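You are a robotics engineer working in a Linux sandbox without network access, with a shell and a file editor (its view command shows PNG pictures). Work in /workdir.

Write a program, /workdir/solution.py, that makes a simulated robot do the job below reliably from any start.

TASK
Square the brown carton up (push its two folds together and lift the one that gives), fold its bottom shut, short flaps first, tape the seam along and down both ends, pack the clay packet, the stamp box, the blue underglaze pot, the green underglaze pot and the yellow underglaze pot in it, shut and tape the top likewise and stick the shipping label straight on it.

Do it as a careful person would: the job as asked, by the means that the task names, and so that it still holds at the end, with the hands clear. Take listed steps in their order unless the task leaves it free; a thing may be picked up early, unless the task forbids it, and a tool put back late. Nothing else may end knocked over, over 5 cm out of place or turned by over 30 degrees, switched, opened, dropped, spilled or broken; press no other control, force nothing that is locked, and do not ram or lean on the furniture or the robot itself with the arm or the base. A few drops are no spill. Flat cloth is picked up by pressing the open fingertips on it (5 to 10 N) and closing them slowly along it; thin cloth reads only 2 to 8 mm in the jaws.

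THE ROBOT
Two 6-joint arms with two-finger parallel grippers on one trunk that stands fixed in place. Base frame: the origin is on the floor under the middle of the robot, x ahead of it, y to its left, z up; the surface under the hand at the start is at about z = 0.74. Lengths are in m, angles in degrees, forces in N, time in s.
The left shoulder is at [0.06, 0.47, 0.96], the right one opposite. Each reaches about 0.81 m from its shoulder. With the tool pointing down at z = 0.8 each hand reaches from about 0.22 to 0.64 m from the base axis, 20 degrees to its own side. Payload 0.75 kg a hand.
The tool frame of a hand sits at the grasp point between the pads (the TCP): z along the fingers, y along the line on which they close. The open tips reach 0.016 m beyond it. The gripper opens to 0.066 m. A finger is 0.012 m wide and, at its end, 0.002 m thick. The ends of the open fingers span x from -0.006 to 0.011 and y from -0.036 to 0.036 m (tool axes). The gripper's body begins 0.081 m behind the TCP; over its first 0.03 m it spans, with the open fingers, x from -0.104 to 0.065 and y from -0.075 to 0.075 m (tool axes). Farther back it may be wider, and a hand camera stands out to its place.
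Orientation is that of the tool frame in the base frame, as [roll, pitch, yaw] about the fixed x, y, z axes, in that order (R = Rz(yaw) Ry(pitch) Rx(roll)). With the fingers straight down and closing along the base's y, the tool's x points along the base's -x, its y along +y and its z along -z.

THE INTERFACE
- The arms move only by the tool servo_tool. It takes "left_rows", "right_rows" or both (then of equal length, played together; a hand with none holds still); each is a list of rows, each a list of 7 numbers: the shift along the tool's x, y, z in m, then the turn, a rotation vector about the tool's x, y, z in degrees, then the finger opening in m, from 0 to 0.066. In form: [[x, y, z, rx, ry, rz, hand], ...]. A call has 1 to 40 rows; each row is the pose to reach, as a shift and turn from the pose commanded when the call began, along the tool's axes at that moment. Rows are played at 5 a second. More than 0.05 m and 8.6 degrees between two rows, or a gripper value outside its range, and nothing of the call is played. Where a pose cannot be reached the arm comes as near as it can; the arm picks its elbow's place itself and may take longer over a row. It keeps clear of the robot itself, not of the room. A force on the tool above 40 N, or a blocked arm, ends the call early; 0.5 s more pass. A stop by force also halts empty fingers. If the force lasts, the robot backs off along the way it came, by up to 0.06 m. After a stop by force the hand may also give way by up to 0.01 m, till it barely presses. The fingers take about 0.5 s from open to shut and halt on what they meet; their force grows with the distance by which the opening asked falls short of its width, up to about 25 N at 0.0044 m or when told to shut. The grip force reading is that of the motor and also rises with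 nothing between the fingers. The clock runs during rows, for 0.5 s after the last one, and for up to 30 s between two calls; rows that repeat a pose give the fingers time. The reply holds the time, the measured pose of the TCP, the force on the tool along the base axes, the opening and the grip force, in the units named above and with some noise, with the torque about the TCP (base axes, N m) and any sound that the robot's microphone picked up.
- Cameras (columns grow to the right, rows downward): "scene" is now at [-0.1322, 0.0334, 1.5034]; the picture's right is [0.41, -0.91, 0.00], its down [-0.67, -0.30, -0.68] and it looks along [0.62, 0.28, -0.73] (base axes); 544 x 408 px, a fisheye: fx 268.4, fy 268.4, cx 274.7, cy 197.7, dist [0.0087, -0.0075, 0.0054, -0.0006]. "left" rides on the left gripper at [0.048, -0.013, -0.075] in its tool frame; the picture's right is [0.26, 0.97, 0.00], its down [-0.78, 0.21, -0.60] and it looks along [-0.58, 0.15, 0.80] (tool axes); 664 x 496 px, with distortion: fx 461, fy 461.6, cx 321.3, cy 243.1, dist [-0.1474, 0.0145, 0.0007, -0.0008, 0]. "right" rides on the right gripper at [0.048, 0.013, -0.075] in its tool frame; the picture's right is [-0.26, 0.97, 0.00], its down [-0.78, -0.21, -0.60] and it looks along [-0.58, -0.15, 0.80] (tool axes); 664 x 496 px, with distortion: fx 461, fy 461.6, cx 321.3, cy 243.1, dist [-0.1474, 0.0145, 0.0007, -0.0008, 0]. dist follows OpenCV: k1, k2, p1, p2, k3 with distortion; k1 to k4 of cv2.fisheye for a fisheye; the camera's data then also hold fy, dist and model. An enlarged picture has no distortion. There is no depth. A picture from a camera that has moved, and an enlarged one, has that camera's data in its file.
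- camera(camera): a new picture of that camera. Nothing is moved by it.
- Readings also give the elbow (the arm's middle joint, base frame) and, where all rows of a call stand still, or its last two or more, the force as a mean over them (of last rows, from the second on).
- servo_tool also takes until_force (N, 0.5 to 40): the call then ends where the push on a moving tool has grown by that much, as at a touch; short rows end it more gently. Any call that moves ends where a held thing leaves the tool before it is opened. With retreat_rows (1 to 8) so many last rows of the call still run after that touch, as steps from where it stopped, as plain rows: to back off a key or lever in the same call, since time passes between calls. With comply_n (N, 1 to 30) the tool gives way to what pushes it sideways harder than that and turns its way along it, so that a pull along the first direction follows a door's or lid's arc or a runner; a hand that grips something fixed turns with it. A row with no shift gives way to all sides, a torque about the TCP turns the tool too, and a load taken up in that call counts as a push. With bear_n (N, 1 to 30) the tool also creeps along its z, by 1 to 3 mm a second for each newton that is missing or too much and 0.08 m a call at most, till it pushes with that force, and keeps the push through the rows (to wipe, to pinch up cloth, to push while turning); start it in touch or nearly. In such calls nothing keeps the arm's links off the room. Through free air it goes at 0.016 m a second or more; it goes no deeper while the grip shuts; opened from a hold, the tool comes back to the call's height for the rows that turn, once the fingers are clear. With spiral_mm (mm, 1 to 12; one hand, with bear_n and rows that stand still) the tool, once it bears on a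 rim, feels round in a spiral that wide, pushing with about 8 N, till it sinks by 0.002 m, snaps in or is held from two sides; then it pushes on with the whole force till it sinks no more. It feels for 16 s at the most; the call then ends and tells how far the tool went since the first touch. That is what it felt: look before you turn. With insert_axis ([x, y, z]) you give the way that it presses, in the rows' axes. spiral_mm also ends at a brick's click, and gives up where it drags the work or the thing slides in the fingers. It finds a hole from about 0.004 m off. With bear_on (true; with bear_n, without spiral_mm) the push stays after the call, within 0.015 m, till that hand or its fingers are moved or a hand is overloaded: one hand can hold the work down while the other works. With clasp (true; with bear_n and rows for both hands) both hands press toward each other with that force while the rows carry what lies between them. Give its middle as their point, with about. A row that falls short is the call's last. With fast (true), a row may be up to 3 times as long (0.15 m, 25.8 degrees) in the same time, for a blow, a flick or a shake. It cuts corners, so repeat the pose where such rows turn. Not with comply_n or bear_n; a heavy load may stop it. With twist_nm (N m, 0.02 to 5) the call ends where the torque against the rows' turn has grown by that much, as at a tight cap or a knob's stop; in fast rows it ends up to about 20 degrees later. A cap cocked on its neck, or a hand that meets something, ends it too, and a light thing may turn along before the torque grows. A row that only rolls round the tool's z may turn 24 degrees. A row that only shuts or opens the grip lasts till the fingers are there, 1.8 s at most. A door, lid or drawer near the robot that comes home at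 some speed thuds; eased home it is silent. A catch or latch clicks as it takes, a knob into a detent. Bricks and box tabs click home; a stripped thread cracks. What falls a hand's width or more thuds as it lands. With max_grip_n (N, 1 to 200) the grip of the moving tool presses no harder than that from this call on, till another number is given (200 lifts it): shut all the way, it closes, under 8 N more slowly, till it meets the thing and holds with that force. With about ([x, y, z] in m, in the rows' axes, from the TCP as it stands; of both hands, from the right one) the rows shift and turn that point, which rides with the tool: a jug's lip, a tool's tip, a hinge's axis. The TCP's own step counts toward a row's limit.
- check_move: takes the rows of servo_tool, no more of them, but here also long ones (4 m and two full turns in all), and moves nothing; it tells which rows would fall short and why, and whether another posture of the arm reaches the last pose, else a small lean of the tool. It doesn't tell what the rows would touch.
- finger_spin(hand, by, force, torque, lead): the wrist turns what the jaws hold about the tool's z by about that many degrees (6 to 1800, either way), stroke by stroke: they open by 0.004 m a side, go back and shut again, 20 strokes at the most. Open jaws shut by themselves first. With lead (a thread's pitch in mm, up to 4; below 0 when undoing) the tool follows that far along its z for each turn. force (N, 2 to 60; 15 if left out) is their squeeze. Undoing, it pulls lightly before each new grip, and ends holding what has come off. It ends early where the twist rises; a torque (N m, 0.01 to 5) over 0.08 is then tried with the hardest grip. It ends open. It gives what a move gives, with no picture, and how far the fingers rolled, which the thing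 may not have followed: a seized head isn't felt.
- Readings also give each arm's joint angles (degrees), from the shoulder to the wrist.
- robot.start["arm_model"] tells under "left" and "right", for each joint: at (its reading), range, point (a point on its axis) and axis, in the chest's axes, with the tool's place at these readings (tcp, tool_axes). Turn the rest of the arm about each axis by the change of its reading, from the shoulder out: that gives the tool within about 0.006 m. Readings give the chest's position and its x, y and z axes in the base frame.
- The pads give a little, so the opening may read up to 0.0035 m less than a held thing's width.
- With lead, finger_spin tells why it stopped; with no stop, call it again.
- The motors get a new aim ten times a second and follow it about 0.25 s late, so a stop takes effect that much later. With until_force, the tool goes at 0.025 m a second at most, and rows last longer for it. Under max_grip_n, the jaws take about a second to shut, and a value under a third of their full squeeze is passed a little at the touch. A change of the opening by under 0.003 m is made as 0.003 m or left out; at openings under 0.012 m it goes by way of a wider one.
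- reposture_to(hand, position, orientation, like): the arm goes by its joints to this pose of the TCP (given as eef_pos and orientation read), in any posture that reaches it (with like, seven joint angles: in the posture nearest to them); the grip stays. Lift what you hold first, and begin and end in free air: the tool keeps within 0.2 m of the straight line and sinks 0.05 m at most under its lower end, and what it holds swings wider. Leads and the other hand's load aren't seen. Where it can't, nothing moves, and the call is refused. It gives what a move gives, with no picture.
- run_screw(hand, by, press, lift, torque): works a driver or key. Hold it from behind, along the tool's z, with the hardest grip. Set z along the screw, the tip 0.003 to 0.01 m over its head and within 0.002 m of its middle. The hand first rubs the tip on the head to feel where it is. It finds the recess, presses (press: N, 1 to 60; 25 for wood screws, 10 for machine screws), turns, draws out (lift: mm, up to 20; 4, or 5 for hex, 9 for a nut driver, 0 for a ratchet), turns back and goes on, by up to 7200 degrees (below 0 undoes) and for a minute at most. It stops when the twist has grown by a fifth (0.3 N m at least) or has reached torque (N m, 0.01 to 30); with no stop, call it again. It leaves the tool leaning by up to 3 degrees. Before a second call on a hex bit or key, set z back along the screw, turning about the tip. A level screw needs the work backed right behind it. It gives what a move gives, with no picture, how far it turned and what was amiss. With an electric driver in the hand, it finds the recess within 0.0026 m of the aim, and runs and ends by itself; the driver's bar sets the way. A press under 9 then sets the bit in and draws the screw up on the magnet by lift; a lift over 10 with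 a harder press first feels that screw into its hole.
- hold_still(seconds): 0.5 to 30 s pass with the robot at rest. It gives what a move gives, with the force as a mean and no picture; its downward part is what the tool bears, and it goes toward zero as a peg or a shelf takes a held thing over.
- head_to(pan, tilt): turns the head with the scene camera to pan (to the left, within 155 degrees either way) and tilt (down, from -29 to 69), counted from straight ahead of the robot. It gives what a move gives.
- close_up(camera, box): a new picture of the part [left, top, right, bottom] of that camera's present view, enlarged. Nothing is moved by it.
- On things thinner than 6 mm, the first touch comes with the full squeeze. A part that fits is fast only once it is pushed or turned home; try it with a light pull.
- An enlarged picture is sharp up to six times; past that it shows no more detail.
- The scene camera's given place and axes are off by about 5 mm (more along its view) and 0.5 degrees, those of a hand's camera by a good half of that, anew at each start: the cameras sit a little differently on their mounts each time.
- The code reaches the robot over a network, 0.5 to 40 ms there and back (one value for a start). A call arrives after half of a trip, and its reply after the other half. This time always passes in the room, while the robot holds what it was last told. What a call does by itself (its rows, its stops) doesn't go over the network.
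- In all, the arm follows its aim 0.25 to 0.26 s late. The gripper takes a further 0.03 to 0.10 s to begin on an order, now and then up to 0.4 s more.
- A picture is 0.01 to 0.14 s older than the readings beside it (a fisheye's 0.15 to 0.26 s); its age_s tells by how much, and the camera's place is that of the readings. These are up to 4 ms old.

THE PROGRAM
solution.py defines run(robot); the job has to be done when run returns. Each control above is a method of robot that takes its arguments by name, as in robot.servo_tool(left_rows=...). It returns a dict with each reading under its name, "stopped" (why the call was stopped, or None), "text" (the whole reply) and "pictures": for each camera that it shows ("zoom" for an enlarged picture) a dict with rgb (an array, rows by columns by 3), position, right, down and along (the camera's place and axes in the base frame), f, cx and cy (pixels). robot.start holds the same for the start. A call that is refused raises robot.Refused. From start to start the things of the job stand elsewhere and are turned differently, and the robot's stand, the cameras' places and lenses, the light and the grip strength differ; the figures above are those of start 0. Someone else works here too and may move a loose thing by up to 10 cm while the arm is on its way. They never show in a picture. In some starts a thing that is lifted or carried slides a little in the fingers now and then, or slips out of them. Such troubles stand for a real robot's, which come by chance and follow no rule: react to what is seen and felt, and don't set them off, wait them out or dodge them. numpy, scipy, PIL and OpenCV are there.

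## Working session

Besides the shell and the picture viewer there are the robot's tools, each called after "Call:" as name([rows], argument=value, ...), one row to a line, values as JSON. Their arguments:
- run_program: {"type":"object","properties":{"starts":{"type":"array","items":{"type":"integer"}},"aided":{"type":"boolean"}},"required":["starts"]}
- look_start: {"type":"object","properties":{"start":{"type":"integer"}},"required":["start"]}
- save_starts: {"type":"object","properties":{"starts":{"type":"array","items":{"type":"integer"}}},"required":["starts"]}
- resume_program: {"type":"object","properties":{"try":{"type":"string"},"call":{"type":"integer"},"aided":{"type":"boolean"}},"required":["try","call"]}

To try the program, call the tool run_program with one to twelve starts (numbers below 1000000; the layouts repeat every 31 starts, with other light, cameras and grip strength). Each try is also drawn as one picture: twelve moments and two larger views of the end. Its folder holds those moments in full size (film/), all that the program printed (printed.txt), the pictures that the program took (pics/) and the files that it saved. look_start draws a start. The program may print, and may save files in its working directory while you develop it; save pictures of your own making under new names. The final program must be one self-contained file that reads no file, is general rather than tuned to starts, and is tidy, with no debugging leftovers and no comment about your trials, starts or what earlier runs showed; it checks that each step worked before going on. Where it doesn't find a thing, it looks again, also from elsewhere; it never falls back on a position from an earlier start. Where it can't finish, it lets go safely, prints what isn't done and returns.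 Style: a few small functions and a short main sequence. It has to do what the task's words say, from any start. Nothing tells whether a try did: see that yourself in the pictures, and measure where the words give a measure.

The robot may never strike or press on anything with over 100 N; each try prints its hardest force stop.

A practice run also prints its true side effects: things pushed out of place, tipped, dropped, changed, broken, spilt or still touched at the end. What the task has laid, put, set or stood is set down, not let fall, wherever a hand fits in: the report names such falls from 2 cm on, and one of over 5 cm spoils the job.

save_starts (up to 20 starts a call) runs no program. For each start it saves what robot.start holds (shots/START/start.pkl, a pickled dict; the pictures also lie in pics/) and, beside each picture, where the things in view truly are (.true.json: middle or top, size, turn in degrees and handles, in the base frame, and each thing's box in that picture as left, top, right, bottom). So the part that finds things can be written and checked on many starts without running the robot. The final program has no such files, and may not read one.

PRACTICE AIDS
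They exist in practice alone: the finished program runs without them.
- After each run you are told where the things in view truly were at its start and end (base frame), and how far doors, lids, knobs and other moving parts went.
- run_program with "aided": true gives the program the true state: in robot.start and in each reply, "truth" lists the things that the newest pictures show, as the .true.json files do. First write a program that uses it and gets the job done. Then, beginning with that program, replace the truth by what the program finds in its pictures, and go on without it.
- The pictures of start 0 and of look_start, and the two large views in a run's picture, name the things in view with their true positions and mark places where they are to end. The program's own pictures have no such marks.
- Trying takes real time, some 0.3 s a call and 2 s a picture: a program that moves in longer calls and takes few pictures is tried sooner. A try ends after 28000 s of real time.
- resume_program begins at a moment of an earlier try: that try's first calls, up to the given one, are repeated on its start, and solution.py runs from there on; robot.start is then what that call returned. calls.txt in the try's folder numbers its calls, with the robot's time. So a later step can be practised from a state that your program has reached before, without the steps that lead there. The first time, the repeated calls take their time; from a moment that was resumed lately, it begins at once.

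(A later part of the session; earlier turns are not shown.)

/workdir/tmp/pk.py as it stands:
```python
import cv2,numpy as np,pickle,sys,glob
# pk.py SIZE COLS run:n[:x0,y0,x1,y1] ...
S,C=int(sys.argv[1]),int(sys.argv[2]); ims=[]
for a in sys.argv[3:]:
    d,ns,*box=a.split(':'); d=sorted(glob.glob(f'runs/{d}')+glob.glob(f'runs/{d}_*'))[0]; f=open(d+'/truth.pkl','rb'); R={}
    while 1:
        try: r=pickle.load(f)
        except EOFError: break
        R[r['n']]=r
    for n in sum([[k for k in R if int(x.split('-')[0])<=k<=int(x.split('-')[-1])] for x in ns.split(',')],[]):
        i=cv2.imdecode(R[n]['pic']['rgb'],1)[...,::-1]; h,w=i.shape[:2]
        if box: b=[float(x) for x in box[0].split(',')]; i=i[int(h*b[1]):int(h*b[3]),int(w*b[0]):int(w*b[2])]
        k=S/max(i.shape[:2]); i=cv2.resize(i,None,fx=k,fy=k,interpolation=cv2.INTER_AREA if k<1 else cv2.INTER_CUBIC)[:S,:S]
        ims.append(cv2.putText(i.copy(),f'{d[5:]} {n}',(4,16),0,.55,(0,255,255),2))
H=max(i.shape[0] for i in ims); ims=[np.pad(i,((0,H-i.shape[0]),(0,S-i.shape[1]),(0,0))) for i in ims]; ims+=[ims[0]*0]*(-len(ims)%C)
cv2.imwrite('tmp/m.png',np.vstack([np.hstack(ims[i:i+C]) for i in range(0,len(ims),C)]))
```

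Call:
resume_program(try="153_start158", call=462, aided=true)

```text
start 158: the program ran to its end; ended at 985 s after 15 calls; force stops 0; side effects: carton back top is still touched; carton front top is still touched; picture: runs/154_start158/film.png
truly, at the start (base frame, m): brown carton middle [0.361, -0.134, 0.742], turned -11.0 degrees; clay packet middle [0.554, 0.242, 0.759], turned -22.0 degrees; brown carton inside top [0.351, -0.183, 0.818], turned -11.0 degrees; stamp box middle [0.425, 0.062, 0.756], turned -95.0 degrees; blue underglaze pot middle [0.548, 0.125, 0.763], turned 167.0 degrees; green underglaze pot middle [0.381, 0.168, 0.763], turned 168.0 degrees; yellow underglaze pot middle [0.31, 0.076, 0.763], turned -85.0 degrees; shipping label middle [0.629, 0.1, 0.815], turned -88.0 degrees; brown carton left wall middle [0.326, -0.127, 0.748], turned to 2.0 degrees (shut 90.0, open 0.0); brown carton left top flap middle [0.344, -0.039, 0.748], turned to 0.0 degrees (shut 90.0, open 0.0); brown carton left bottom flap middle [0.309, -0.216, 0.748], turned to 0.0 degrees (shut 90.0, open 0.0); brown carton front top flap middle [0.379, -0.042, 0.742], turned to 0.0 degrees (shut 90.0, open 0.0); brown carton front bottom flap middle [0.343, -0.226, 0.742], turned to 0.0 degrees (shut 90.0, open 0.0); brown carton back wall middle [0.508, -0.163, 0.751], turned to 178.0 degrees (shut 90.0, open 0.0); brown carton back top flap middle [0.526, -0.071, 0.751], turned to 0.0 degrees (shut 90.0, open 0.0); brown carton back bottom flap middle [0.49, -0.255, 0.751], turned to 0.0 degrees (shut 90.0, open 0.0)
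truly, at the end (base frame, m): brown carton middle [0.436, -0.047, 0.797], turned -41.0 degrees; clay packet middle [0.46, -0.14, 0.766], turned 140.0 degrees; brown carton inside top [0.385, -0.105, 0.748], turned -41.0 degrees; stamp box middle [0.339, -0.034, 0.763], turned -37.0 degrees; blue underglaze pot middle [0.394, -0.048, 0.77], turned -140.0 degrees; green underglaze pot middle [0.428, -0.086, 0.768], turned -137.0 degrees; yellow underglaze pot middle [0.376, -0.091, 0.768], turned -31.0 degrees; shipping label middle [0.629, 0.1, 0.815], turned -88.0 degrees; brown carton left top flap middle [0.333, -0.058, 0.847], turned to 93.9 degrees (shut 90.0, open 0.0); brown carton front top flap middle [0.411, -0.076, 0.855], turned to 87.4 degrees (shut 90.0, open 0.0); brown carton left wall middle [0.303, -0.034, 0.797], turned to 87.4 degrees (shut 90.0, open 0.0); brown carton back top flap middle [0.365, -0.138, 0.854], turned to 88.9 degrees (shut 90.0, open 0.0); brown carton back wall middle [0.34, -0.167, 0.797], turned to 92.6 degrees (shut 90.0, open 0.0); brown carton right top flap middle [0.442, -0.157, 0.849], turned to 89.7 degrees (shut 90.0, open 0.0); brown carton right wall middle [0.472, -0.181, 0.797], turned to 87.4 degrees (shut 90.0, open 0.0); label feeder middle [0.655, 0.101, 0.777], turned -88.0 degrees
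truly, parts that move: brown carton left wall turns from 90 (shut) to 0 (open) degrees: 2 at the start, 2 to 135 on the way, 87.4 at the end; brown carton left top flap turns from 90 (shut) to 0 (open) degrees: 0 at the start, -84.8 to 155.6 on the way, 93.9 at the end; brown carton left bottom flap turns from 90 (shut) to 0 (open) degrees: 0 at the start, -2.2 to 152.9 on the way, 89.7 at the end; brown carton front top flap turns from 90 (shut) to 0 (open) degrees: 0 at the start, -123.5 to 90.4 on the way, 87.4 at the end; brown carton front bottom flap turns from 90 (shut) to 0 (open) degrees: 0 at the start, -34 to 90.5 on the way, 90 at the end; brown carton back wall turns from 90 (shut) to 0 (open) degrees: 178 at the start, 45 to 178 on the way, 92.6 at the end; brown carton back top flap turns from 90 (shut) to 0 (open) degrees: 0 at the start, -33.5 to 90.4 on the way, 88.9 at the end; brown carton back bottom flap turns from 90 (shut) to 0 (open) degrees: 0 at the start, -34.2 to 90.5 on the way, 90 at the end
```

```bash
cd /workdir && cut -c1-220 runs/154_start158/log.txt; cat runs/154_start158/calls.txt | tail -16 | tr '\n' ';'; python3 tmp/pk.py 400 4 154_start158:463-480
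```

```text
463 handle -35,1,-31 dir 77,-18,61 tilt 52 w 0.0218 ff None t None q -5,44,36,-6,114,162 f -12,1,-7
465 handle -35,-1,-32 dir 78,-19,60 tilt 46 w 0.0218 ff None t None q -4,38,43,-4,111,131 f 8,0,-4
467 handle -33,-4,-33 dir 77,-19,61 tilt 39 w 0.0218 ff None t None q -2,29,51,-1,107,101 f 11,0,-1
469 handle -27,-6,-35 dir 73,-18,66 tilt 38 w 0.0218 ff None t None q 0,21,58,1,104,72 f 9,0,-1
471 handle -22,-5,-37 dir 69,-18,70 tilt 43 w 0.0218 ff None t None q 1,13,66,4,100,42 f 8,0,-1
473 handle -19,-3,-37 dir 69,-18,70 tilt 51 w 0.0218 ff None t None q 2,5,74,6,97,10 f 8,0,0
475 no gun
   ! 476 swing>fly>gets_through>slow stopped in row 1 (right hand): the held thing left the tool; the commanded pose is now the measured one
476 R p424,-411,1138 e0,0,0 r0,0,0 f-1,0,-1 w0 q4,-4,82,9,93,-22 |
477 no gun
FAILURE a thing slipped out of the hand [('main', 2408), ('swing', 334), ('fly', 304), ('move', 299), ('gets_through', 269)]
462 974.1 s servo_tool;463 974.1 s close_up;464 975.8 s servo_tool;465 975.8 s close_up;466 977.4 s servo_tool;467 977.4 s close_up;468 979.0 s servo_tool;469 979.0 s close_up;470 980.5 s servo_tool;471 980.6 s close_up;472 982.1 s servo_tool;473 982.2 s close_up;474 983.7 s servo_tool;475 983.8 s close_up;476 984.7 s servo_tool;477 984.8 s close_up;
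```

View /workdir/tmp/m.png

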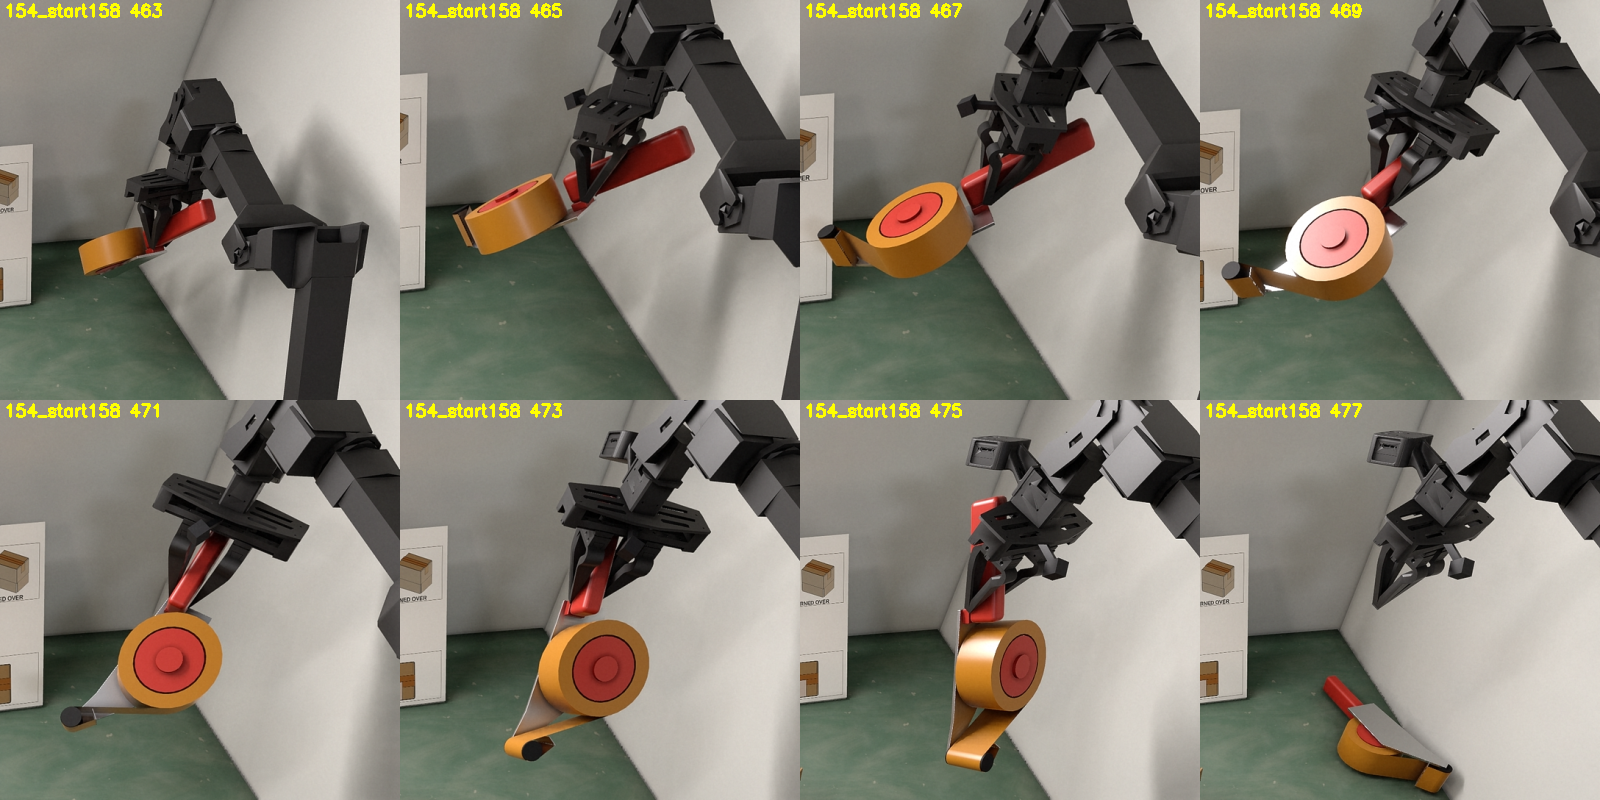

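```bash
cd /workdir && cat dev/p1_sight.py
```

```text
# ---------------------------------------------------------------- fitting shapes to pictures

# Points on a thing's edges, the edges' directions, the two faces that meet there, and points on its faces.
Shape = namedtuple('Shape', 'points tangents faces body')
# Where a thing stands, how it is turned, and how well its shape fits there (0 to 1).
Place = namedtuple('Place', 'p yaw score', defaults=(1,))


def line(a, b, count, face=Z, other=None):
    points = a + (b - a) * (np.arange(count)[:, None] + 0.5) / count
    return Shape(points, np.tile(unit(b - a), (count, 1)), np.tile([face, face if other is None else other], (count, 1, 1)), np.zeros((0, 3)))


def joined(*shapes):
    return Shape(*map(np.concatenate, zip(*shapes)))


def outline(corners, count):
    """A level polygon, seen from above."""
    shape = joined(*(line(a, b, count) for a, b in zip(corners, np.roll(corners, -1, axis=0))))
    middle = np.mean(corners, axis=0)
    return shape._replace(body=np.concatenate([middle + (shape.points[::2] - middle) * k for k in (0.5, 0.85)]))


def oblong(length, width, z, centre=ZERO):
    return np.array([centre + (length * i / 2, width * j / 2, z) for i, j in ((1, 1), (-1, 1), (-1, -1), (1, -1))])


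def disc(radius, centre):
    return outline(np.array([centre + heading(a) * radius for a in range(0, 360, 12)]), 1)


def walls(length, width, height, count):
    """The feet and the upright edges of a box on the table."""
    feet, out = oblong(length, width, TABLE), (Y, -X, -Y, X)
    shape = joined(*(line(feet[i], feet[(i + 1) % 4], count, out[i]) for i in range(4)),
                   *(line(feet[i], feet[i] + Z * height, count, out[i], out[i - 1]) for i in range(4)))
    return shape._replace(body=shape.points[:4 * count] * (0.8, 0.8, 1) + Z * height * 0.4)


def cuboid(length, width, height, count=6):
    return joined(outline(oblong(length, width, TABLE + height), count), walls(length, width, height, count // 2))


def hue_mask(picture, hues, saturations, values=(0.15, 2)):
    h, s, v = cv2.split(cv2.cvtColor(smooth(picture), cv2.COLOR_RGB2HSV))
    in_hue = abs(wrap(h - np.mean(hues))) <= np.ptp(hues) / 2
    return in_hue & (s >= saturations[0]) & (s <= saturations[1]) & (v > values[0]) & (v < values[1])


def smooth(picture):
    return cv2.GaussianBlur(picture['rgb'].astype(np.float32) / 255, (0, 0), 0.8)


def coloured(picture, colour):
    """The mask of one of the COLOURS. The green of the pot is told from the table's by how much purer it is."""
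    mask = np.any([hue_mask(picture, *shade) for shade in COLOURS[colour]], axis=0)
    if colour == 'green':
        purity = np.log(smooth(picture)[..., 1] + 0.05) - np.log(smooth(picture)[..., 0] + 0.05)
        table = coloured(picture, 'table')
        mask &= purity > 0.13 + (np.median(purity[table]) if table.mean() > 0.18 else 0.1)
    return mask


# The shades of each colour as ranges of hue, saturation and value. Glare bleaches yellow, and the light tints white.
COLOURS = {'table': [((58, 175), (0.07, 0.45))],
           'card': [((26, 44), (0.33, 0.75))],
           'taped card': [((15, 46), (0.3, 1), (0.03, 2))],
           'red': [((-12, 13), (0.5, 1))],
           'orange': [((16, 38), (0.55, 1), (0.3, 2))],
           'yellow': [((38, 72), (0.52, 1), (0.6, 2)), ((44, 72), (0.33, 1), (0.35, 2)), ((54, 72), (0.14, 1), (0.9, 2))],
           'green': [((105, 170), (0.22, 1))],
           'blue': [((205, 250), (0.3, 1), (0.25, 2))],
           'pale': [((0, 360), (0, 0.22), (0.6, 2))],
           'white': [((0, 360), (0, 0.09), (0.58, 2)), ((-60, 60), (0, 0.12), (0.58, 2)), ((180, 300), (0, 0.2), (0.58, 2))]}


def sampled(picture, image, points):
    """The image's values at these points of space; zero outside it."""
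    pixels = project(picture, points).astype(np.float32).reshape(-1, points.shape[-2], 2)
    parts = [cv2.remap(image, part, None, cv2.INTER_LINEAR) for part in np.array_split(pixels, len(pixels) // 30000 + 1)]
    return np.concatenate(parts).reshape(points.shape[:-1] + image.shape[2:])


def placed(vectors, yaws):
    c, s = (f(yaws).reshape((-1,) + (1,) * (vectors.ndim - 1)) for f in (cos, sin))
    x, y, z = np.moveaxis(vectors, -1, 0)
    return np.stack([c * x - s * y, s * x + c * y, z + 0 * c], axis=-1)


def contrast(picture, image, points, tangents, gap):
    """How much the two sides of each edge differ (0 to 1); what is hidden or out of view counts as undecided."""
    across = np.cross(tangents, points - picture['position'])
    across *= gap / np.linalg.norm(across, axis=-1, keepdims=True)
    a, b = (sampled(picture, image, points + side) for side in (across, -across))
    step = np.linalg.norm(a - b, axis=-1)
    return np.where(np.minimum(a[..., 0], b[..., 0]) <= 0, 0.35, step / (step + 12))


def features(picture, colour, hide_robot=True):
    """Lightness (below zero on the robot), two axes of colour and the mask of the colour looked for."""
    mask = cv2.GaussianBlur(coloured(picture, colour).astype(np.float32), (0, 0), 0.8)
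    lab = cv2.cvtColor(smooth(picture), cv2.COLOR_RGB2Lab)
    dark = (lab[..., 0] < 36) & (np.linalg.norm(lab[..., 1:], axis=-1) < 4.5) & hide_robot & (colour != 'white')
    robot = cv2.morphologyEx(dark.astype(np.uint8), cv2.MORPH_OPEN, np.ones((4, 4)))
    if picture['position'][2] > 1.4:
        plate = outline(PLATE * (0.5, 1, 1) + X * PLATE[0, 0] / 2, 12).points
        cv2.fillPoly(robot, [project(picture, plate).astype(np.int32)], 1)
    lab[cv2.dilate(robot, np.ones((5, 5))) > 0, 0] = -1000
    return np.dstack([lab * np.float32([0.6, 1, 1]), mask * 15])


def rate(picture, image, shape, poses, gap):
    shift = (poses * (1, 1, 0))[:, None]
    points, tangents, faces, body = (placed(part, poses[:, 2]) for part in shape)
    seen = np.einsum('knfi,kni->knf', faces, picture['position'] - points - shift).max(axis=-1) > 0
    edges = np.sum(contrast(picture, image, points + shift, tangents, gap) * seen, axis=1) / seen.sum(axis=1)
    return 0.75 * edges + 0.25 * sampled(picture, image, body + shift)[..., 3].mean(axis=1) / 15


def fit(picture, shape, colour, guesses, span, turn):
    """The Place at which the shape fits best, within span and turn of one of the guesses."""
    image, radius = features(picture, colour), np.linalg.norm(shape.points[:, :2], axis=1).max()
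    gap = np.clip(radius / 12, 0.003, 0.008)
    step = vec(gap, gap, np.degrees(gap / radius) * (turn > 0)) * 1.3

    def around(poses, counts):
        grid = np.stack(np.meshgrid(*(np.arange(-n, n + 1) for n in counts)), axis=-1).reshape(-1, 3)
        return (poses[:, None] + grid * step).reshape(-1, 3)

    poses = around(np.array([(*g.p[:2], g.yaw) for g in guesses]), np.round(vec(span, span, turn) / np.maximum(step, 1e-9)))
    pixel = norm(guesses[0].p - picture['position']) / picture['f']
    for keep in (30, 12, 5, 2, 1):
        scores = np.concatenate([rate(picture, image, shape, part, max(gap, 1.2 * pixel)) for part in np.array_split(poses, len(poses) // 1500 + 1)])
        best = poses[np.argsort(-scores)[:keep]]
        step, gap = step / 2, max(gap / 2, 0.001)
        poses = np.unique(around(best, (1, 1, int(turn > 0))).round(6), axis=0)
    return Place(level(best[0], TABLE), best[0, 2], scores.max())


def blobs(picture, colour, z, least, most=1):
    """Places on the level z of the patches of that colour and size (m2), the largest first."""
    _, _, stats, middles = cv2.connectedComponentsWithStats(coloured(picture, colour).astype(np.uint8))
    points = on_level(picture, middles, z)
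    areas = stats[:, cv2.CC_STAT_AREA] * np.sum((points - picture['position']) ** 2, axis=1) / picture['f'] ** 2
    return [Place(points[i], 0) for i in np.argsort(-areas) if i and least < areas[i] < most]


# ---------------------------------------------------------------- the head's camera

# The robot's own base plate, on which the camera's place and colour cast are checked.
PLATE = oblong(0.4184, 1.2008, 0.8364, vec(-0.03, 0, 0))


def calibration(picture):
    """The shift, the turn and the colour gains that make the plate in the picture look as it is."""
    points, tangents, _, _ = joined(*(line(PLATE[i], PLATE[(i + 1) % 4], n) for i, n in enumerate((25, 40, 25, 60))))
    image = cv2.cvtColor(smooth(picture), cv2.COLOR_RGB2Lab)
    out, offsets, arms = np.cross(tangents, Z), np.linspace(-0.025, 0.025, 101), points - picture['position']
    profiles = np.mean([sampled(picture, image, (points + tangents * along)[:, None] + out[:, None] * offsets[:, None])
                        for along in np.linspace(-0.012, 0.012, 9)], axis=0)
    profiles = cv2.GaussianBlur(profiles, (9, 1), 2)
    steps = np.linalg.norm(profiles[:, 4:] - profiles[:, :-4], axis=-1)
    peaks = (steps[:, 1:-1] > 1.3) & (steps[:, 1:-1] >= steps[:, 2:]) & (steps[:, 1:-1] >= steps[:, :-2])
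    misses = offsets[3:-3][peaks.argmax(axis=1)]
    normals = np.cross(tangents, arms)
    normals /= np.sum(normals * out, axis=1, keepdims=True)
    rows = np.hstack([normals * 0.005, np.cross(arms, normals) * np.radians(0.5)])
    good = (profiles[..., 0].min(axis=1) > 0) & peaks.any(axis=1)
    error = least_squares(lambda e: np.r_[(rows @ e + misses)[good] / 0.001, e * 0.7], np.zeros(6), loss='cauchy').x
    grey = np.median(sampled(picture, smooth(picture), outline(oblong(0.14, 0.5, 0.833, X * 0.1), 12).body[None])[0], axis=0)
    return error[:3] * 0.005, turned(error[3:] * 0.5), np.float32(grey.mean() / grey)


def balanced(picture, gains):
    glare = np.clip((picture['rgb'].astype(np.float32) - 215) / 40, 0, 1)
    return dict(picture, rgb=np.minimum(picture['rgb'] * (gains + (np.maximum(gains, 1) - gains) * glare), 255))


def corrected(picture, shift, turn, gains):
    return repositioned(balanced(picture, gains), picture['position'] + shift, turn)


# ---------------------------------------------------------------- finding the things

LENGTH, WIDTH, HEIGHT, FLAP, BOARD = 0.22, 0.15, 0.104, 0.075, 0.0035
BOTTOM_UP, TOP_UP = TABLE + 0.187, TABLE + 0.111

# The lying carton: the middle of its lowest wall, the way from its left fold to its right one, and how far it is open.
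Tube = namedtuple('Tube', 'p yaw angle')
# The upright carton: the middle of its upper rim, the way of its long walls (to the left) and of its short ones.
# The flaps' angles count inward from upright: the far one, the right one, the near one and the left one.
Box = namedtuple('Box', 'top t s flaps', defaults=(np.zeros(4),))


def box_at(top, degrees, skew=0):
    return Box(top, heading(degrees), heading(degrees - 90 + skew))


FLAT = outline(oblong(0.376, 0.259, TABLE + 0.009), 14)
LABEL_LEVEL = TABLE + 0.075
LABEL = outline(oblong(0.114, 0.076, LABEL_LEVEL), 10)
# The gun's axes: x from where its handle is gripped to its nose, z up as it lies on its side.
HANDLE, HUB, ROLLER = vec(-0.047, 0, 0), vec(0.077, 0.026, 0), vec(0.183, -0.033, 0)
GUN = joined(disc(0.054, Z * 0.793)._replace(body=np.zeros((0, 3))), disc(0.0375, Z * 0.796), outline(oblong(0.13, 0.021, 0.784, HANDLE - HUB), 10))
HELD_GUN = joined(*(disc(radius, centre + Z * z)._replace(body=np.zeros((0, 3))) for radius, centre, z in ((0.054, HUB, 0.024), (0.012, ROLLER, 0.025))),
                  disc(0.0375, HUB + Z * 0.027), line(ROLLER + vec(0.012, 0, -0.024), ROLLER + vec(0.012, 0, 0.024), 12))

# The width is what the jaws take, at the height grasp.
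Kind = namedtuple('Kind', 'width length height grasp weight colour shape')
Good = namedtuple('Good', 'p yaw score kind')


def packet(width, length, height, weight, colour):
    return Kind(width, length, height, 0.031, weight, colour, cuboid(width, length, height))


def standing_pot(colour):
    return Kind(0.042, 0.042, 0.046, 0.038, 0.8, colour, disc(0.021, Z * (TABLE + 0.046)))


def lying_pot(colour):
    """Its sides at the height of its axis, and the rims of its ends."""
    ends = [Z * (TABLE + 0.021) + Y * y for y in (-0.023, 0.023)]
    rim = [(X * cos(a) + Z * sin(a)) * 0.021 for a in range(0, 361, 30)]
    shape = joined(*(line(ends[0] + rim[k], ends[1] + rim[k], 8) for k in (0, 6)),
                   *(line(end + a, end + b, 1, unit(a + b), Y * np.sign(end[1])) for end in ends for a, b in zip(rim, rim[1:])))
    return Kind(0.042, 0.046, 0.042, 0.03, 0.8, colour, shape._replace(body=np.array([end * (1, 0.88, 1) + point for end in ends for point in rim[1:6]])))


GOODS = {'stamp box': [packet(0.05, 0.075, 0.032, 0.6, 'orange')], 'clay packet': [packet(0.052, 0.085, 0.038, 3, 'pale')],
         **{colour + ' pot': [standing_pot(colour), lying_pot(colour)] for colour in ('yellow', 'blue', 'green')}}


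def from_above(picture, colour, xs, ys):
    """The mask of a colour on a grid of the table's level."""
    return sampled(picture, coloured(picture, colour).astype(np.float32), np.stack(np.broadcast_arrays(xs[:, None], ys, TABLE), axis=-1)) > 0.5


def find_table(picture):
    """The near edge and the left edge of the work table."""
    xs, ys = np.arange(0.2, 0.7, 0.004), np.arange(-0.5, 0.6, 0.004)
    green = from_above(picture, 'table', xs, ys)
    near = xs[np.argmax(green[:, ys < 0.22].mean(axis=1) > 0.2)]
    return near, ys[green[(xs > near) & (xs < near + 0.3)].mean(axis=0) > 0.3].max(initial=0)


def best_fit(picture, shape, colour, guesses, span, turn, least=0.45):
    place = fit(picture, shape, colour, guesses[:5], span, turn) if guesses else None
    return place if place and place.score > least else None


def find_flat(picture, near, left):
    xs, ys = np.arange(near, near + 0.42, 0.005), np.arange(-0.65, left, 0.005)
    i, j = np.nonzero(from_above(picture, 'card', xs, ys))
    guesses = [Place(vec(np.median(xs[i]), np.median(ys[j]), TABLE), -70)] if len(i) > 1000 else []
    return best_fit(picture, FLAT, 'card', guesses, 0.06, 90)


def find_label(picture):
    guesses = [g for g in blobs(picture, 'white', LABEL_LEVEL, 0.002, 0.012) if 0.4 < g.p[0] < 0.8 and -0.15 < g.p[1] < 0.4]
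    return best_fit(picture, LABEL, 'white', guesses, 0.03, 50, 0.55)


def paper(picture):
    """The picture with the label all white, print and all, and the rest dark."""
    pale = hue_mask(picture, (0, 360), (0, 0.2), (0.5, 2)) & ~hue_mask(picture, (80, 175), (0.09, 1))
    mask = (pale | coloured(picture, 'red')).astype(np.uint8)
    size = int(0.012 * picture['f'])
    mask = cv2.morphologyEx(mask, cv2.MORPH_CLOSE, cv2.getStructuringElement(cv2.MORPH_ELLIPSE, (size, size)))
    return dict(picture, rgb=np.dstack([mask * 200 + 50] * 3))


def find_held_label(picture, corner, yaw):
    """The near right corner of the label that hangs from the left hand."""
    at, droop = Z * corner[2], sloped(X, 36)
    shape = joined(line(at, at + Y * 0.03, 12), line(at, at + droop * 0.025, 6))
    body = np.array([at + droop * a + Y * b for a, b in product((0.003, 0.012), (0.003, 0.012, 0.024))])
    return best_fit(paper(picture), shape._replace(body=body), 'white', [Place(corner, yaw)], 0.024, 20, 0.62)


def find_gun(picture):
    guesses = [g for g in blobs(picture, 'red', 0.796, 0.0015) if g.p[1] < -0.25]
< truncated lines 286-298 >
...urn = 0 if is_round(kind) else 10 if kind is expected else 90
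        place = best_fit(picture, kind.shape, kind.colour, guesses, span, turn, 0.55 if is_round(kind) and kind is not expected else 0.4)
        found += [Good(*place, kind)] if place else []
    return max(found, key=lambda good: good.score, default=None)


def find_good(picture, kinds, allowed):
    """Where one of the goods is, among the points that are allowed."""
    orange, colour = kinds[0].colour == 'orange', kinds[0].colour.replace('pale', 'white')
    guesses = [g for g in blobs(picture, colour, TABLE + 0.03, 0.0002 if orange else 0.0003, 0.008) if allowed(g.p)]
    return fit_good(picture, kinds, guesses, 0.05 if orange else 0.02)


def carton_faces(foot, t, s, up, height, flaps):
    """A corner and two sides of each wall and each upper flap, for many cartons at once."""
    corners = [foot + t * i * (LENGTH + BOARD) / 2 + s * j * (WIDTH + BOARD) / 2 for i, j in ((1, 1), (-1, 1), (-1, -1), (1, -1), (1, 1))]
    faces = []
    for k, (a, b) in enumerate(zip(corners, corners[1:])):
        rise, angle = up * (height - 0.004 * (k % 2)), flaps[:, k:k + 1]
        inward = np.cross(b - a, up) / norm((b - a)[0])
        hinge = a + rise + (up * np.maximum(sin(angle), 0) + inward * np.maximum(-sin(angle), 0) / 2) * BOARD
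        faces += [(a, b - a, rise), (hinge, b - a, FLAP * (up * cos(angle) + inward * sin(angle)))]
    return np.array([np.broadcast_arrays(*face) for face in faces], np.float32).transpose(2, 0, 1, 3)


def standing(z, numbers):
    """The numbers are x, y, the seam's heading, the skew and the four flaps' angles."""
    box = box_at(numbers[:, :2] @ [X, Y] + Z * TABLE, numbers[:, 2:3], numbers[:, 3:4])
    return carton_faces(*box[:3], Z, z - TABLE, numbers[:, 4:])


def lying(numbers):
    """The numbers are those of a Tube."""
    yaw, angle = numbers[:, 2:3], numbers[:, 3:4]
    s, up = heading(yaw) * cos(angle) + Z * sin(angle), heading(yaw - 90)
    foot = numbers[:, :2] @ [X, Y] + Z * (TABLE + 0.006) + s * WIDTH / 2 - up * 0.131
    return carton_faces(foot, heading(yaw), s, up, BOTTOM_UP - TABLE, 0 * numbers)


def in_view(picture, faces, points):
    sides = np.concatenate([faces[:, :, 1:], np.cross(faces[:, :, 1:2], faces[:, :, 2:])], axis=2)
    eye, seen = ((p - faces[:, :, :1]) @ np.linalg.inv(sides) for p in (np.float32(picture['position']), points[:, None]))
    share = eye[..., 2:] / (eye[..., 2:] - seen[..., 2:] + 1e-9)
    across, along, _ = np.moveaxis(abs(eye + (seen - eye) * share - 0.5), -1, 0)
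    return ~np.any((share[..., 0] < 0.992) & (across < 0.51) & (along < 0.51), axis=1)


def edge_fit(picture, image, faces, gap):
    """How much better than chance the edges in view show in the picture. A hinge counts as far as its flap is bent."""
    steps = (np.arange(8) + 0.5) / 8
    marks = np.float32([(1, *pair) for step in steps for pair in ((step, 0), (step, 1), (0, step), (1, step))])
    points = (marks @ faces).reshape(len(faces), -1, 3)
    tangents = (np.tile(np.float32([Y, Y, Z, Z]), (len(steps), 1)) @ faces).reshape(points.shape)
    weights = np.tile([(1, 0, 0.5, 0.5), (1, 1, 0.5, 0.5)], (len(faces), 4, len(steps)))
    weights[:, 1::2, ::4] = np.linalg.norm(np.cross(faces[:, 1::2, 2], unit(faces[0, 0, 2])), axis=-1)[..., None] / FLAP
    weights = weights.reshape(len(faces), -1) * in_view(picture, faces, points)
    return np.mean((contrast(picture, image, points, tangents, gap) - 0.35) * weights, axis=1) * 2


def outline_fit(picture, image, faces):
    """How much more card than other things the faces cover in the picture, as a share of the carton's size."""
    gain = cv2.resize((image[..., 3] / 7.5 - 1) * (image[..., 0] > 0), None, fx=0.25, fy=0.25, interpolation=cv2.INTER_AREA)
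    corners = project(picture, np.array([(1, 0, 0), (1, 1, 0), (1, 1, 1), (1, 0, 1)]) @ faces)
    gains = []
    for quads in np.int32(corners.reshape(len(faces), -1, 4, 2) * 4 - 6):
        cover = np.zeros(gain.shape, np.uint8)
        for quad in quads:
            cv2.fillConvexPoly(cover, quad, 1, shift=4)
        gains.append(gain[cover > 0].sum())
    return np.array(gains) / (0.25 * 0.25 * picture['f'] / norm(faces[0, 0, 0] - picture['position'])) ** 2


def refined(score, guess, spread):
    """The numbers, about spread from the guess, with the best score(many numbers, gap) as the edges' gap narrows."""
    random, middle, scatter = np.random.default_rng(0), np.zeros(len(guess)), np.eye(len(guess)) * 4
    for gap in np.geomspace(0.009, 0.0018, 22):
        tries = random.multivariate_normal(middle, scatter, 240)
        best = tries[np.argsort(0.005 * np.log1p(tries ** 2).sum(axis=1) - score(guess + tries * spread, gap))[:24]]
        scatter = 0.5 * scatter + 0.5 * (best - middle).T @ (best - middle) / len(best)
        middle = best.mean(axis=0)
    return guess + middle * spread


def fit_carton(picture, faces_of, guess, spread):
    """The numbers at which faces_of(numbers) is most like the picture, and how well its edges show there."""
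    image = features(picture, 'taped card')

    def score(numbers, gap):
        faces = faces_of(numbers)
        return edge_fit(picture, image, faces, gap) + outline_fit(picture, image, faces) * gap * 50

    numbers = refined(score, guess, spread)
    return numbers, edge_fit(picture, image, faces_of(numbers[None]), 0.0018)[0]


def fit_held(picture, shape, colour, origin, axes, pivot, spread):
    """The origin, the axes and the score of a thing in the hand, which may have slid and turned about pivot."""
    image = features(picture, colour, False)

    def moved(numbers, points):
        turns = (axes @ turned(numbers[:, 3:])).transpose(0, 2, 1)
        return (points - pivot) @ turns + origin + (pivot + numbers[:, None, :3]) @ axes.T

    def score(numbers, gap):
        points = moved(numbers, shape.points)
        edges = contrast(picture, image, points, moved(numbers, shape.points + shape.tangents) - points, gap * 0.7)
        return 0.75 * edges.mean(axis=1) + 0.25 * sampled(picture, image, moved(numbers, shape.body))[..., 3].mean(axis=1) / 15

    best = refined(score, np.zeros(6), spread)[None]
    return moved(best, ZERO[None])[0, 0], axes @ turned(best[0, 3:]), score(best, 0.0018)[0]


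def find_held_gun(picture, origin, axes, grip):
    """Its origin and its axes, if it hangs about as expected."""
    spread = vec(0.002, 0.002, 0.003, 2, 6, 1)
    seen, turn, score = max((fit_held(picture, HELD_GUN, 'red', origin, axes, grip, spread * k) for k in (1, 1.4, 1.9)), key=lambda fit: fit[2])
    log('   gun score', round(score, 2), mm(seen + turn @ ROLLER - origin - axes @ ROLLER))
    return (seen, turn) if score > 0.57 and norm(seen - origin + (turn - axes) @ ROLLER) < 0.05 else None


def patch_shift(picture, image, inner, outer):
    """The level shift at which the image is full at the inner points and empty at the outer ones, or None."""
    steps = np.arange(-0.05, 0.0505, 0.001)
    shifts = (steps[:, None, None] * X + steps[:, None] * Y).reshape(-1, 1, 3)
    full, empty = (sampled(picture, image, shifts + np.reshape(points, (-1, 3))).mean(axis=1) for points in (inner, outer))
    scores = full - empty - np.linalg.norm(shifts[:, 0], axis=1) * 2
    log('   patch score', round(scores.max(), 2))
    return shifts[scores.argmax(), 0] if scores.max() > 0.35 else None


SPOKES = np.array([heading(a) for a in range(0, 360, 20)])


def roller_shift(picture, guess, axes):
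    """How far the gun's roller is from the guess, going by its black end."""
    dark, spokes = np.clip((0.337 - smooth(picture).max(axis=-1)) * 6, 0, 1), SPOKES @ axes.T
    end = guess + np.outer(np.where(spokes @ (guess - picture['position']) > 0, 0.028, 0.024), axes @ Z)
    return patch_shift(picture, dark, [end + spokes * 0.005, end + spokes * 0.01], end + spokes * 0.015)


def hub_shift(picture, guess, axes):
    """The same, going by the hub, which is redder than the tape round it."""
    hue, saturation, _ = cv2.split(cv2.cvtColor(smooth(picture), cv2.COLOR_RGB2HSV))
    red = np.clip((29 - abs(wrap(hue))) / 9, 0, 1) * (saturation > 0.4)
    hub, spokes = guess + axes @ (HUB - ROLLER + Z * 0.027), SPOKES @ axes.T
    return patch_shift(picture, red, [hub + spokes * 0.018, hub + spokes * 0.032], hub + spokes * 0.046)


def tape_shows(picture, box):
    """Whether the seam and its line down the near wall differ in colour from the card beside them."""
    lab = cv2.cvtColor(smooth(picture), cv2.COLOR_RGB2Lab)

    def differences(points):
        on, beside = (sampled(picture, lab, points[:, None] + np.outer(offsets, box.s)).mean(axis=1) for offsets in ((-0.012, 0, 0.012), (-0.045, 0.045)))
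        return np.linalg.norm(on - beside, axis=1)

    seam = differences(box.top + np.outer(np.linspace(-0.09, 0.09, 10), box.t))
    wall = differences(box.top + box.t * (LENGTH / 2 + BOARD) - np.outer((0.012, 0.02, 0.028, 0.036), Z))
    log('   shows', ii(seam), ii(wall))
    return np.mean(seam > 6) > 0.75 and wall.min() > 8


def far_tape_shows(picture, box):
    """Whether a band of deeper colour than the card runs down the far wall, near its middle."""
    saturation = cv2.cvtColor(smooth(picture), cv2.COLOR_RGB2HSV)[..., 1]
    middle = box.top - box.t * (LENGTH / 2 + BOARD) - np.outer((0.015, 0.025, 0.035), Z)
    across = sampled(picture, saturation, middle[:, None] + np.outer(np.linspace(-0.048, 0.048, 9), box.s))
    deeper = across[:, 3:6] - np.maximum(across[:, :3], across[:, 6:])
    log('   far', ii(deeper.min(axis=0) * 100))
    return deeper.min(axis=0).max() > 0.1


def find_tube(picture, guess, spread):
    for least in (spread, vec(0.025, 0.025, 10, 20), vec(0.04, 0.08, 10, 25)):
        numbers, score = fit_carton(picture, lying, vec(*guess.p[:2], *guess[1:]), np.maximum(spread, least))
        if score > 0.045:
            return Tube(level(numbers, TABLE), *numbers[2:])


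def find_box(picture, guess):
    """The carton as it is expected; where that fits badly, with its flaps at other angles or farther off."""
    z, best, highest = guess.top[2], None, 0.018
    for spread in (vec(0.012, 0.012, 5, 5, *[8] * 4), vec(0.012, 0.012, 5, 5, *[30] * 4), vec(0.04, 0.04, 14, 8, *[15] * 4)):
        numbers, score = fit_carton(picture, partial(standing, z), vec(*guess.top[:2], azimuth(guess.t), 0, *guess.flaps), spread)
        log('   score', round(score, 3), ii(numbers[4:]))
        if score > highest:
            best, highest = box_at(level(numbers, z), *numbers[2:4])._replace(flaps=numbers[4:]), score + 0.003
        if highest > 0.075:
            break
    return best


# A thing on the table that hands and carton are to stay clear of; its length lies along yaw.
Block = namedtuple('Block', 'p yaw length width height')


def clearance(points, blocks):
    """The least distance of the points from the blocks; below zero inside."""
    least = 1
    for block in blocks:
        local = (np.reshape(points, (-1, 3)) - level(block.p, TABLE)) @ rot(Z, block.yaw)
        q = abs(local) - (block.length / 2, block.width / 2, block.height)
        least = min(least, np.min(np.linalg.norm(np.maximum(q, 0), axis=1) + np.minimum(q.max(axis=1), 0)))
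    return least


class Bench:
    """What has been seen of the table and the things on it."""

    def __init__(self, bot):
        self.bot, self.goods, self.tube, self.box = bot, {}, None, None
        bot.rest(*bot.arms)
        bot.look()
        self.near, self.left = find_table(bot.scene)
        self.see_label()
        self.gun_home = self.see_gun()
        self.see_flat()

    def see_label(self):
        self.label = self.bot.find('label', find_label, vec(self.near + 0.33, self.left - 0.18, LABEL_LEVEL), 0.22, [self.bot.left])
        return self.label

    def see_gun(self):
        self.gun = self.bot.find('tape gun', find_gun, vec(self.near + 0.23, self.left - 0.84, TABLE), 0.3, [self.bot.right])
        return self.gun

    def see_flat(self):
        self.flat = self.bot.find('carton', lambda picture: find_flat(picture, self.near, self.left),
                                  vec(self.near + 0.19, self.left - 0.5, TABLE), 0.38, self.bot.arms)
        return self.flat

    def see_tube(self, spread):
        self.bot.rest(*self.bot.arms)
        self.tube = self.bot.find('carton', lambda picture: find_tube(picture, self.tube, spread), self.tube.p + heading(self.tube.yaw) * 0.05, 0.28)
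        return self.tube

    def see_box(self, long, short, free=None):
        """Look at the upright carton, whose flaps should stand at these angles; the free arms (else both) make way."""
        self.bot.rest(*(self.bot.arms if free is None else free))
        far, near = np.broadcast_to(long, 2)
        guess = self.box._replace(flaps=(far, short, near, short))
        self.box = self.bot.find('carton', lambda picture: find_box(picture, guess), guess.top - Z * 0.05, 0.24)
        return self.box

    def see_carton(self):
        if self.box:
            self.see_box(self.box.flaps[::2], self.box.flaps[1::2].mean())
        elif self.tube:
            self.see_tube(vec(0.02, 0.02, 8, 30))

    def station(self, z):
        """Where the carton is shut and taped."""
        return box_at(vec(max(0.39, self.near + 0.09), -0.09, z), 138)

    def packing_place(self):
        x = max(0.36, self.near + 0.08)
        return box_at(vec(x, 0.06 + (x - 0.36) / 2, TOP_UP), 90)

    def seek(self, picture, name):
        last = self.goods.get(name)

        def allowed(p):
            on_table = 0.2 < p[0] < self.near + 0.43 and -0.35 < p[1] < self.left
            return ((on_table or (last and norm((p - last.p)[:2]) < 0.14))
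                    and clearance(level(p, TABLE), self.blocks(name)[1:]) > 0.005
                    and norm(p - level(self.feeder().p, p[2])) > 0.055)
        return find_good(picture, GOODS[name] if last else GOODS[name][:1], allowed)

    def see_goods(self):
        picture = self.bot.zoom(vec(self.near + 0.2, self.left - 0.22, TABLE), 0.34)
        for name in GOODS:
            self.goods[name] = self.seek(picture, name) or self.see_good(name)

    def see_good(self, name, free=()):
        last = self.goods.get(name)
        point, radius = (last.p, 0.2) if last else (vec(self.near + 0.2, self.left - 0.3, TABLE), 0.4)
        self.goods[name] = self.bot.find(name, lambda picture: self.seek(picture, name), point, radius, free)
        return self.goods[name]

    def feeder(self):
        return Block(self.label.p + heading(self.label.yaw) * 0.014, self.label.yaw, 0.145, 0.12, 0.078)

    def blocks(self, but=None):
        """The feeder, the part of the next table that is in use, and the goods."""
        in_use = [Block(vec(self.near + x + 0.3, self.left + y + 0.3, 0), 0, 0.6, 0.6, height) for x, y, height in ((0.13, 0.245, 0.1), (0.195, 0.16, 0.08))]
        return [self.feeder(), *in_use] + [Block(good.p, good.yaw, *good.kind[:3]) for name, good in self.goods.items() if name != but]
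```

```bash
cd /workdir && cp dev/old/final_r152.py solution.py && wc solution.py && wc -l dev/p*.py && grep -n "def " dev/p1_sight.py dev/p4_tape.py
```

```text
  2283  13959 108518 solution.py
   420 dev/p0_base.py
   583 dev/p1_sight.py
    60 dev/p1_true.py
   190 dev/p2_flat.py
   128 dev/p2_moves.py
   205 dev/p3_flaps.py
   282 dev/p4_tape.py
   244 dev/p5_items.py
   101 dev/p6_label.py
    42 dev/p7_main.py
  2255 total
dev/p1_sight.py:11:def line(a, b, count, face=Z, other=None):
dev/p1_sight.py:16:def joined(*shapes):
dev/p1_sight.py:20:def outline(corners, count):
dev/p1_sight.py:27:def oblong(length, width, z, centre=ZERO):
dev/p1_sight.py:31:def disc(radius, centre):
dev/p1_sight.py:35:def walls(length, width, height, count):
dev/p1_sight.py:43:def cuboid(length, width, height, count=6):
dev/p1_sight.py:47:def hue_mask(picture, hues, saturations, values=(0.15, 2)):
dev/p1_sight.py:53:def smooth(picture):
dev/p1_sight.py:57:def coloured(picture, colour):
dev/p1_sight.py:80:def sampled(picture, image, points):
dev/p1_sight.py:87:def placed(vectors, yaws):
dev/p1_sight.py:93:def contrast(picture, image, points, tangents, gap):
dev/p1_sight.py:102:def features(picture, colour, hide_robot=True):
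dev/p1_sight.py:115:def rate(picture, image, shape, poses, gap):
dev/p1_sight.py:123:def fit(picture, shape, colour, guesses, span, turn):
dev/p1_sight.py:129:    def around(poses, counts):
dev/p1_sight.py:143:def blobs(picture, colour, z, least, most=1):
dev/p1_sight.py:157:def calibration(picture):
dev/p1_sight.py:177:def balanced(picture, gains):
dev/p1_sight.py:182:def corrected(picture, shift, turn, gains):
dev/p1_sight.py:198:def box_at(top, degrees, skew=0):
dev/p1_sight.py:216:def packet(width, length, height, weight, colour):
dev/p1_sight.py:220:def standing_pot(colour):
dev/p1_sight.py:224:def lying_pot(colour):
dev/p1_sight.py:237:def from_above(picture, colour, xs, ys):
dev/p1_sight.py:242:def find_table(picture):
dev/p1_sight.py:250:def best_fit(picture, shape, colour, guesses, span, turn, least=0.45):
dev/p1_sight.py:255:def find_flat(picture, near, left):
dev/p1_sight.py:262:def find_label(picture):
dev/p1_sight.py:267:def paper(picture):
dev/p1_sight.py:276:def find_held_label(picture, corner, yaw):
dev/p1_sight.py:284:def find_gun(picture):
dev/p1_sight.py:290:def is_round(kind):
dev/p1_sight.py:294:def fit_good(picture, kinds, guesses, span, expected=None):
dev/p1_sight.py:304:def find_good(picture, kinds, allowed):
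dev/p1_sight.py:311:def carton_faces(foot, t, s, up, height, flaps):
dev/p1_sight.py:323:def standing(z, numbers):
dev/p1_sight.py:329:def lying(numbers):
dev/p1_sight.py:337:def in_view(picture, faces, points):
dev/p1_sight.py:345:def edge_fit(picture, image, faces, gap):
dev/p1_sight.py:357:def outline_fit(picture, image, faces):
dev/p1_sight.py:370:def refined(score, guess, spread):
dev/p1_sight.py:381:def fit_carton(picture, faces_of, guess, spread):
dev/p1_sight.py:385:    def score(numbers, gap):
dev/p1_sight.py:393:def fit_held(picture, shape, colour, origin, axes, pivot, spread):
dev/p1_sight.py:397:    def moved(numbers, points):
dev/p1_sight.py:401:    def score(numbers, gap):
dev/p1_sight.py:410:def find_held_gun(picture, origin, axes, grip):
dev/p1_sight.py:418:def patch_shift(picture, image, inner, outer):
dev/p1_sight.py:431:def roller_shift(picture, guess, axes):
dev/p1_sight.py:438:def hub_shift(picture, guess, axes):
dev/p1_sight.py:446:def tape_shows(picture, box):
dev/p1_sight.py:450:    def differences(points):
dev/p1_sight.py:460:def far_tape_shows(picture, box):
dev/p1_sight.py:470:def find_tube(picture, guess, spread):
dev/p1_sight.py:477:def find_box(picture, guess):
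dev/p1_sight.py:494:def clearance(points, blocks):
dev/p1_sight.py:507:    def __init__(self, bot):
dev/p1_sight.py:516:    def see_label(self):
dev/p1_sight.py:520:    def see_gun(self):
dev/p1_sight.py:524:    def see_flat(self):
dev/p1_sight.py:529:    def see_tube(self, spread):
dev/p1_sight.py:534:    def see_box(self, long, short, free=None):
dev/p1_sight.py:542:    def see_carton(self):
dev/p1_sight.py:548:    def station(self, z):
dev/p1_sight.py:552:    def packing_place(self):
dev/p1_sight.py:556:    def seek(self, picture, name):
dev/p1_sight.py:559:        def allowed(p):
dev/p1_sight.py:566:    def see_goods(self):
dev/p1_sight.py:571:    def see_good(self, name, free=()):
dev/p1_sight.py:577:    def feeder(self):
dev/p1_sight.py:580:    def blocks(self, but=None):
dev/p4_tape.py:13:def with_gun(point, place, axes, grip=0, push=None, held=GUN_GRIP):
dev/p4_tape.py:18:def on_its_nose(grip_point, yaw, tilt, grip=0, push=None):
dev/p4_tape.py:24:def tipping_place(arm, gun):
dev/p4_tape.py:35:def raised(place):
dev/p4_tape.py:40:def gun_aloft(box):
dev/p4_tape.py:44:def try_gun(bot, gun, place):
dev/p4_tape.py:59:def take_gun(bot, bench):
dev/p4_tape.py:74:def stand_gun_on_nose(bot, place):
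dev/p4_tape.py:87:def put_gun_back(bot, bench, home):
dev/p4_tape.py:104:    def __init__(self, bot, box):
dev/p4_tape.py:111:    def way(self, along, up, pitch, ahead=0, down=0):
dev/p4_tape.py:125:    def go(self, *poses, speed=0.045):
dev/p4_tape.py:134:    def hangs(self, held):
dev/p4_tape.py:137:    def swivel(self, degrees):
dev/p4_tape.py:141:    def gun_axes(self):
dev/p4_tape.py:144:    def hangs_well(self):
dev/p4_tape.py:157:    def seen_off(self, finder, up=0.0):
dev/p4_tape.py:163:    def sunk(self):
dev/p4_tape.py:168:    def land(self):
dev/p4_tape.py:181:    def follow(self, along, pitch, share=0.0):
dev/p4_tape.py:192:def roll_up_far_end(roller):
dev/p4_tape.py:199:def roll_along_seam(roller, left):
dev/p4_tape.py:217:def roll_down_near_end(roller):
dev/p4_tape.py:226:def roll_tape(roller):
dev/p4_tape.py:245:def tape(bot, bench):
dev/p4_tape.py:265:def is_taped(bot, box):
dev/p4_tape.py:274:def seal(bot, bench):
```

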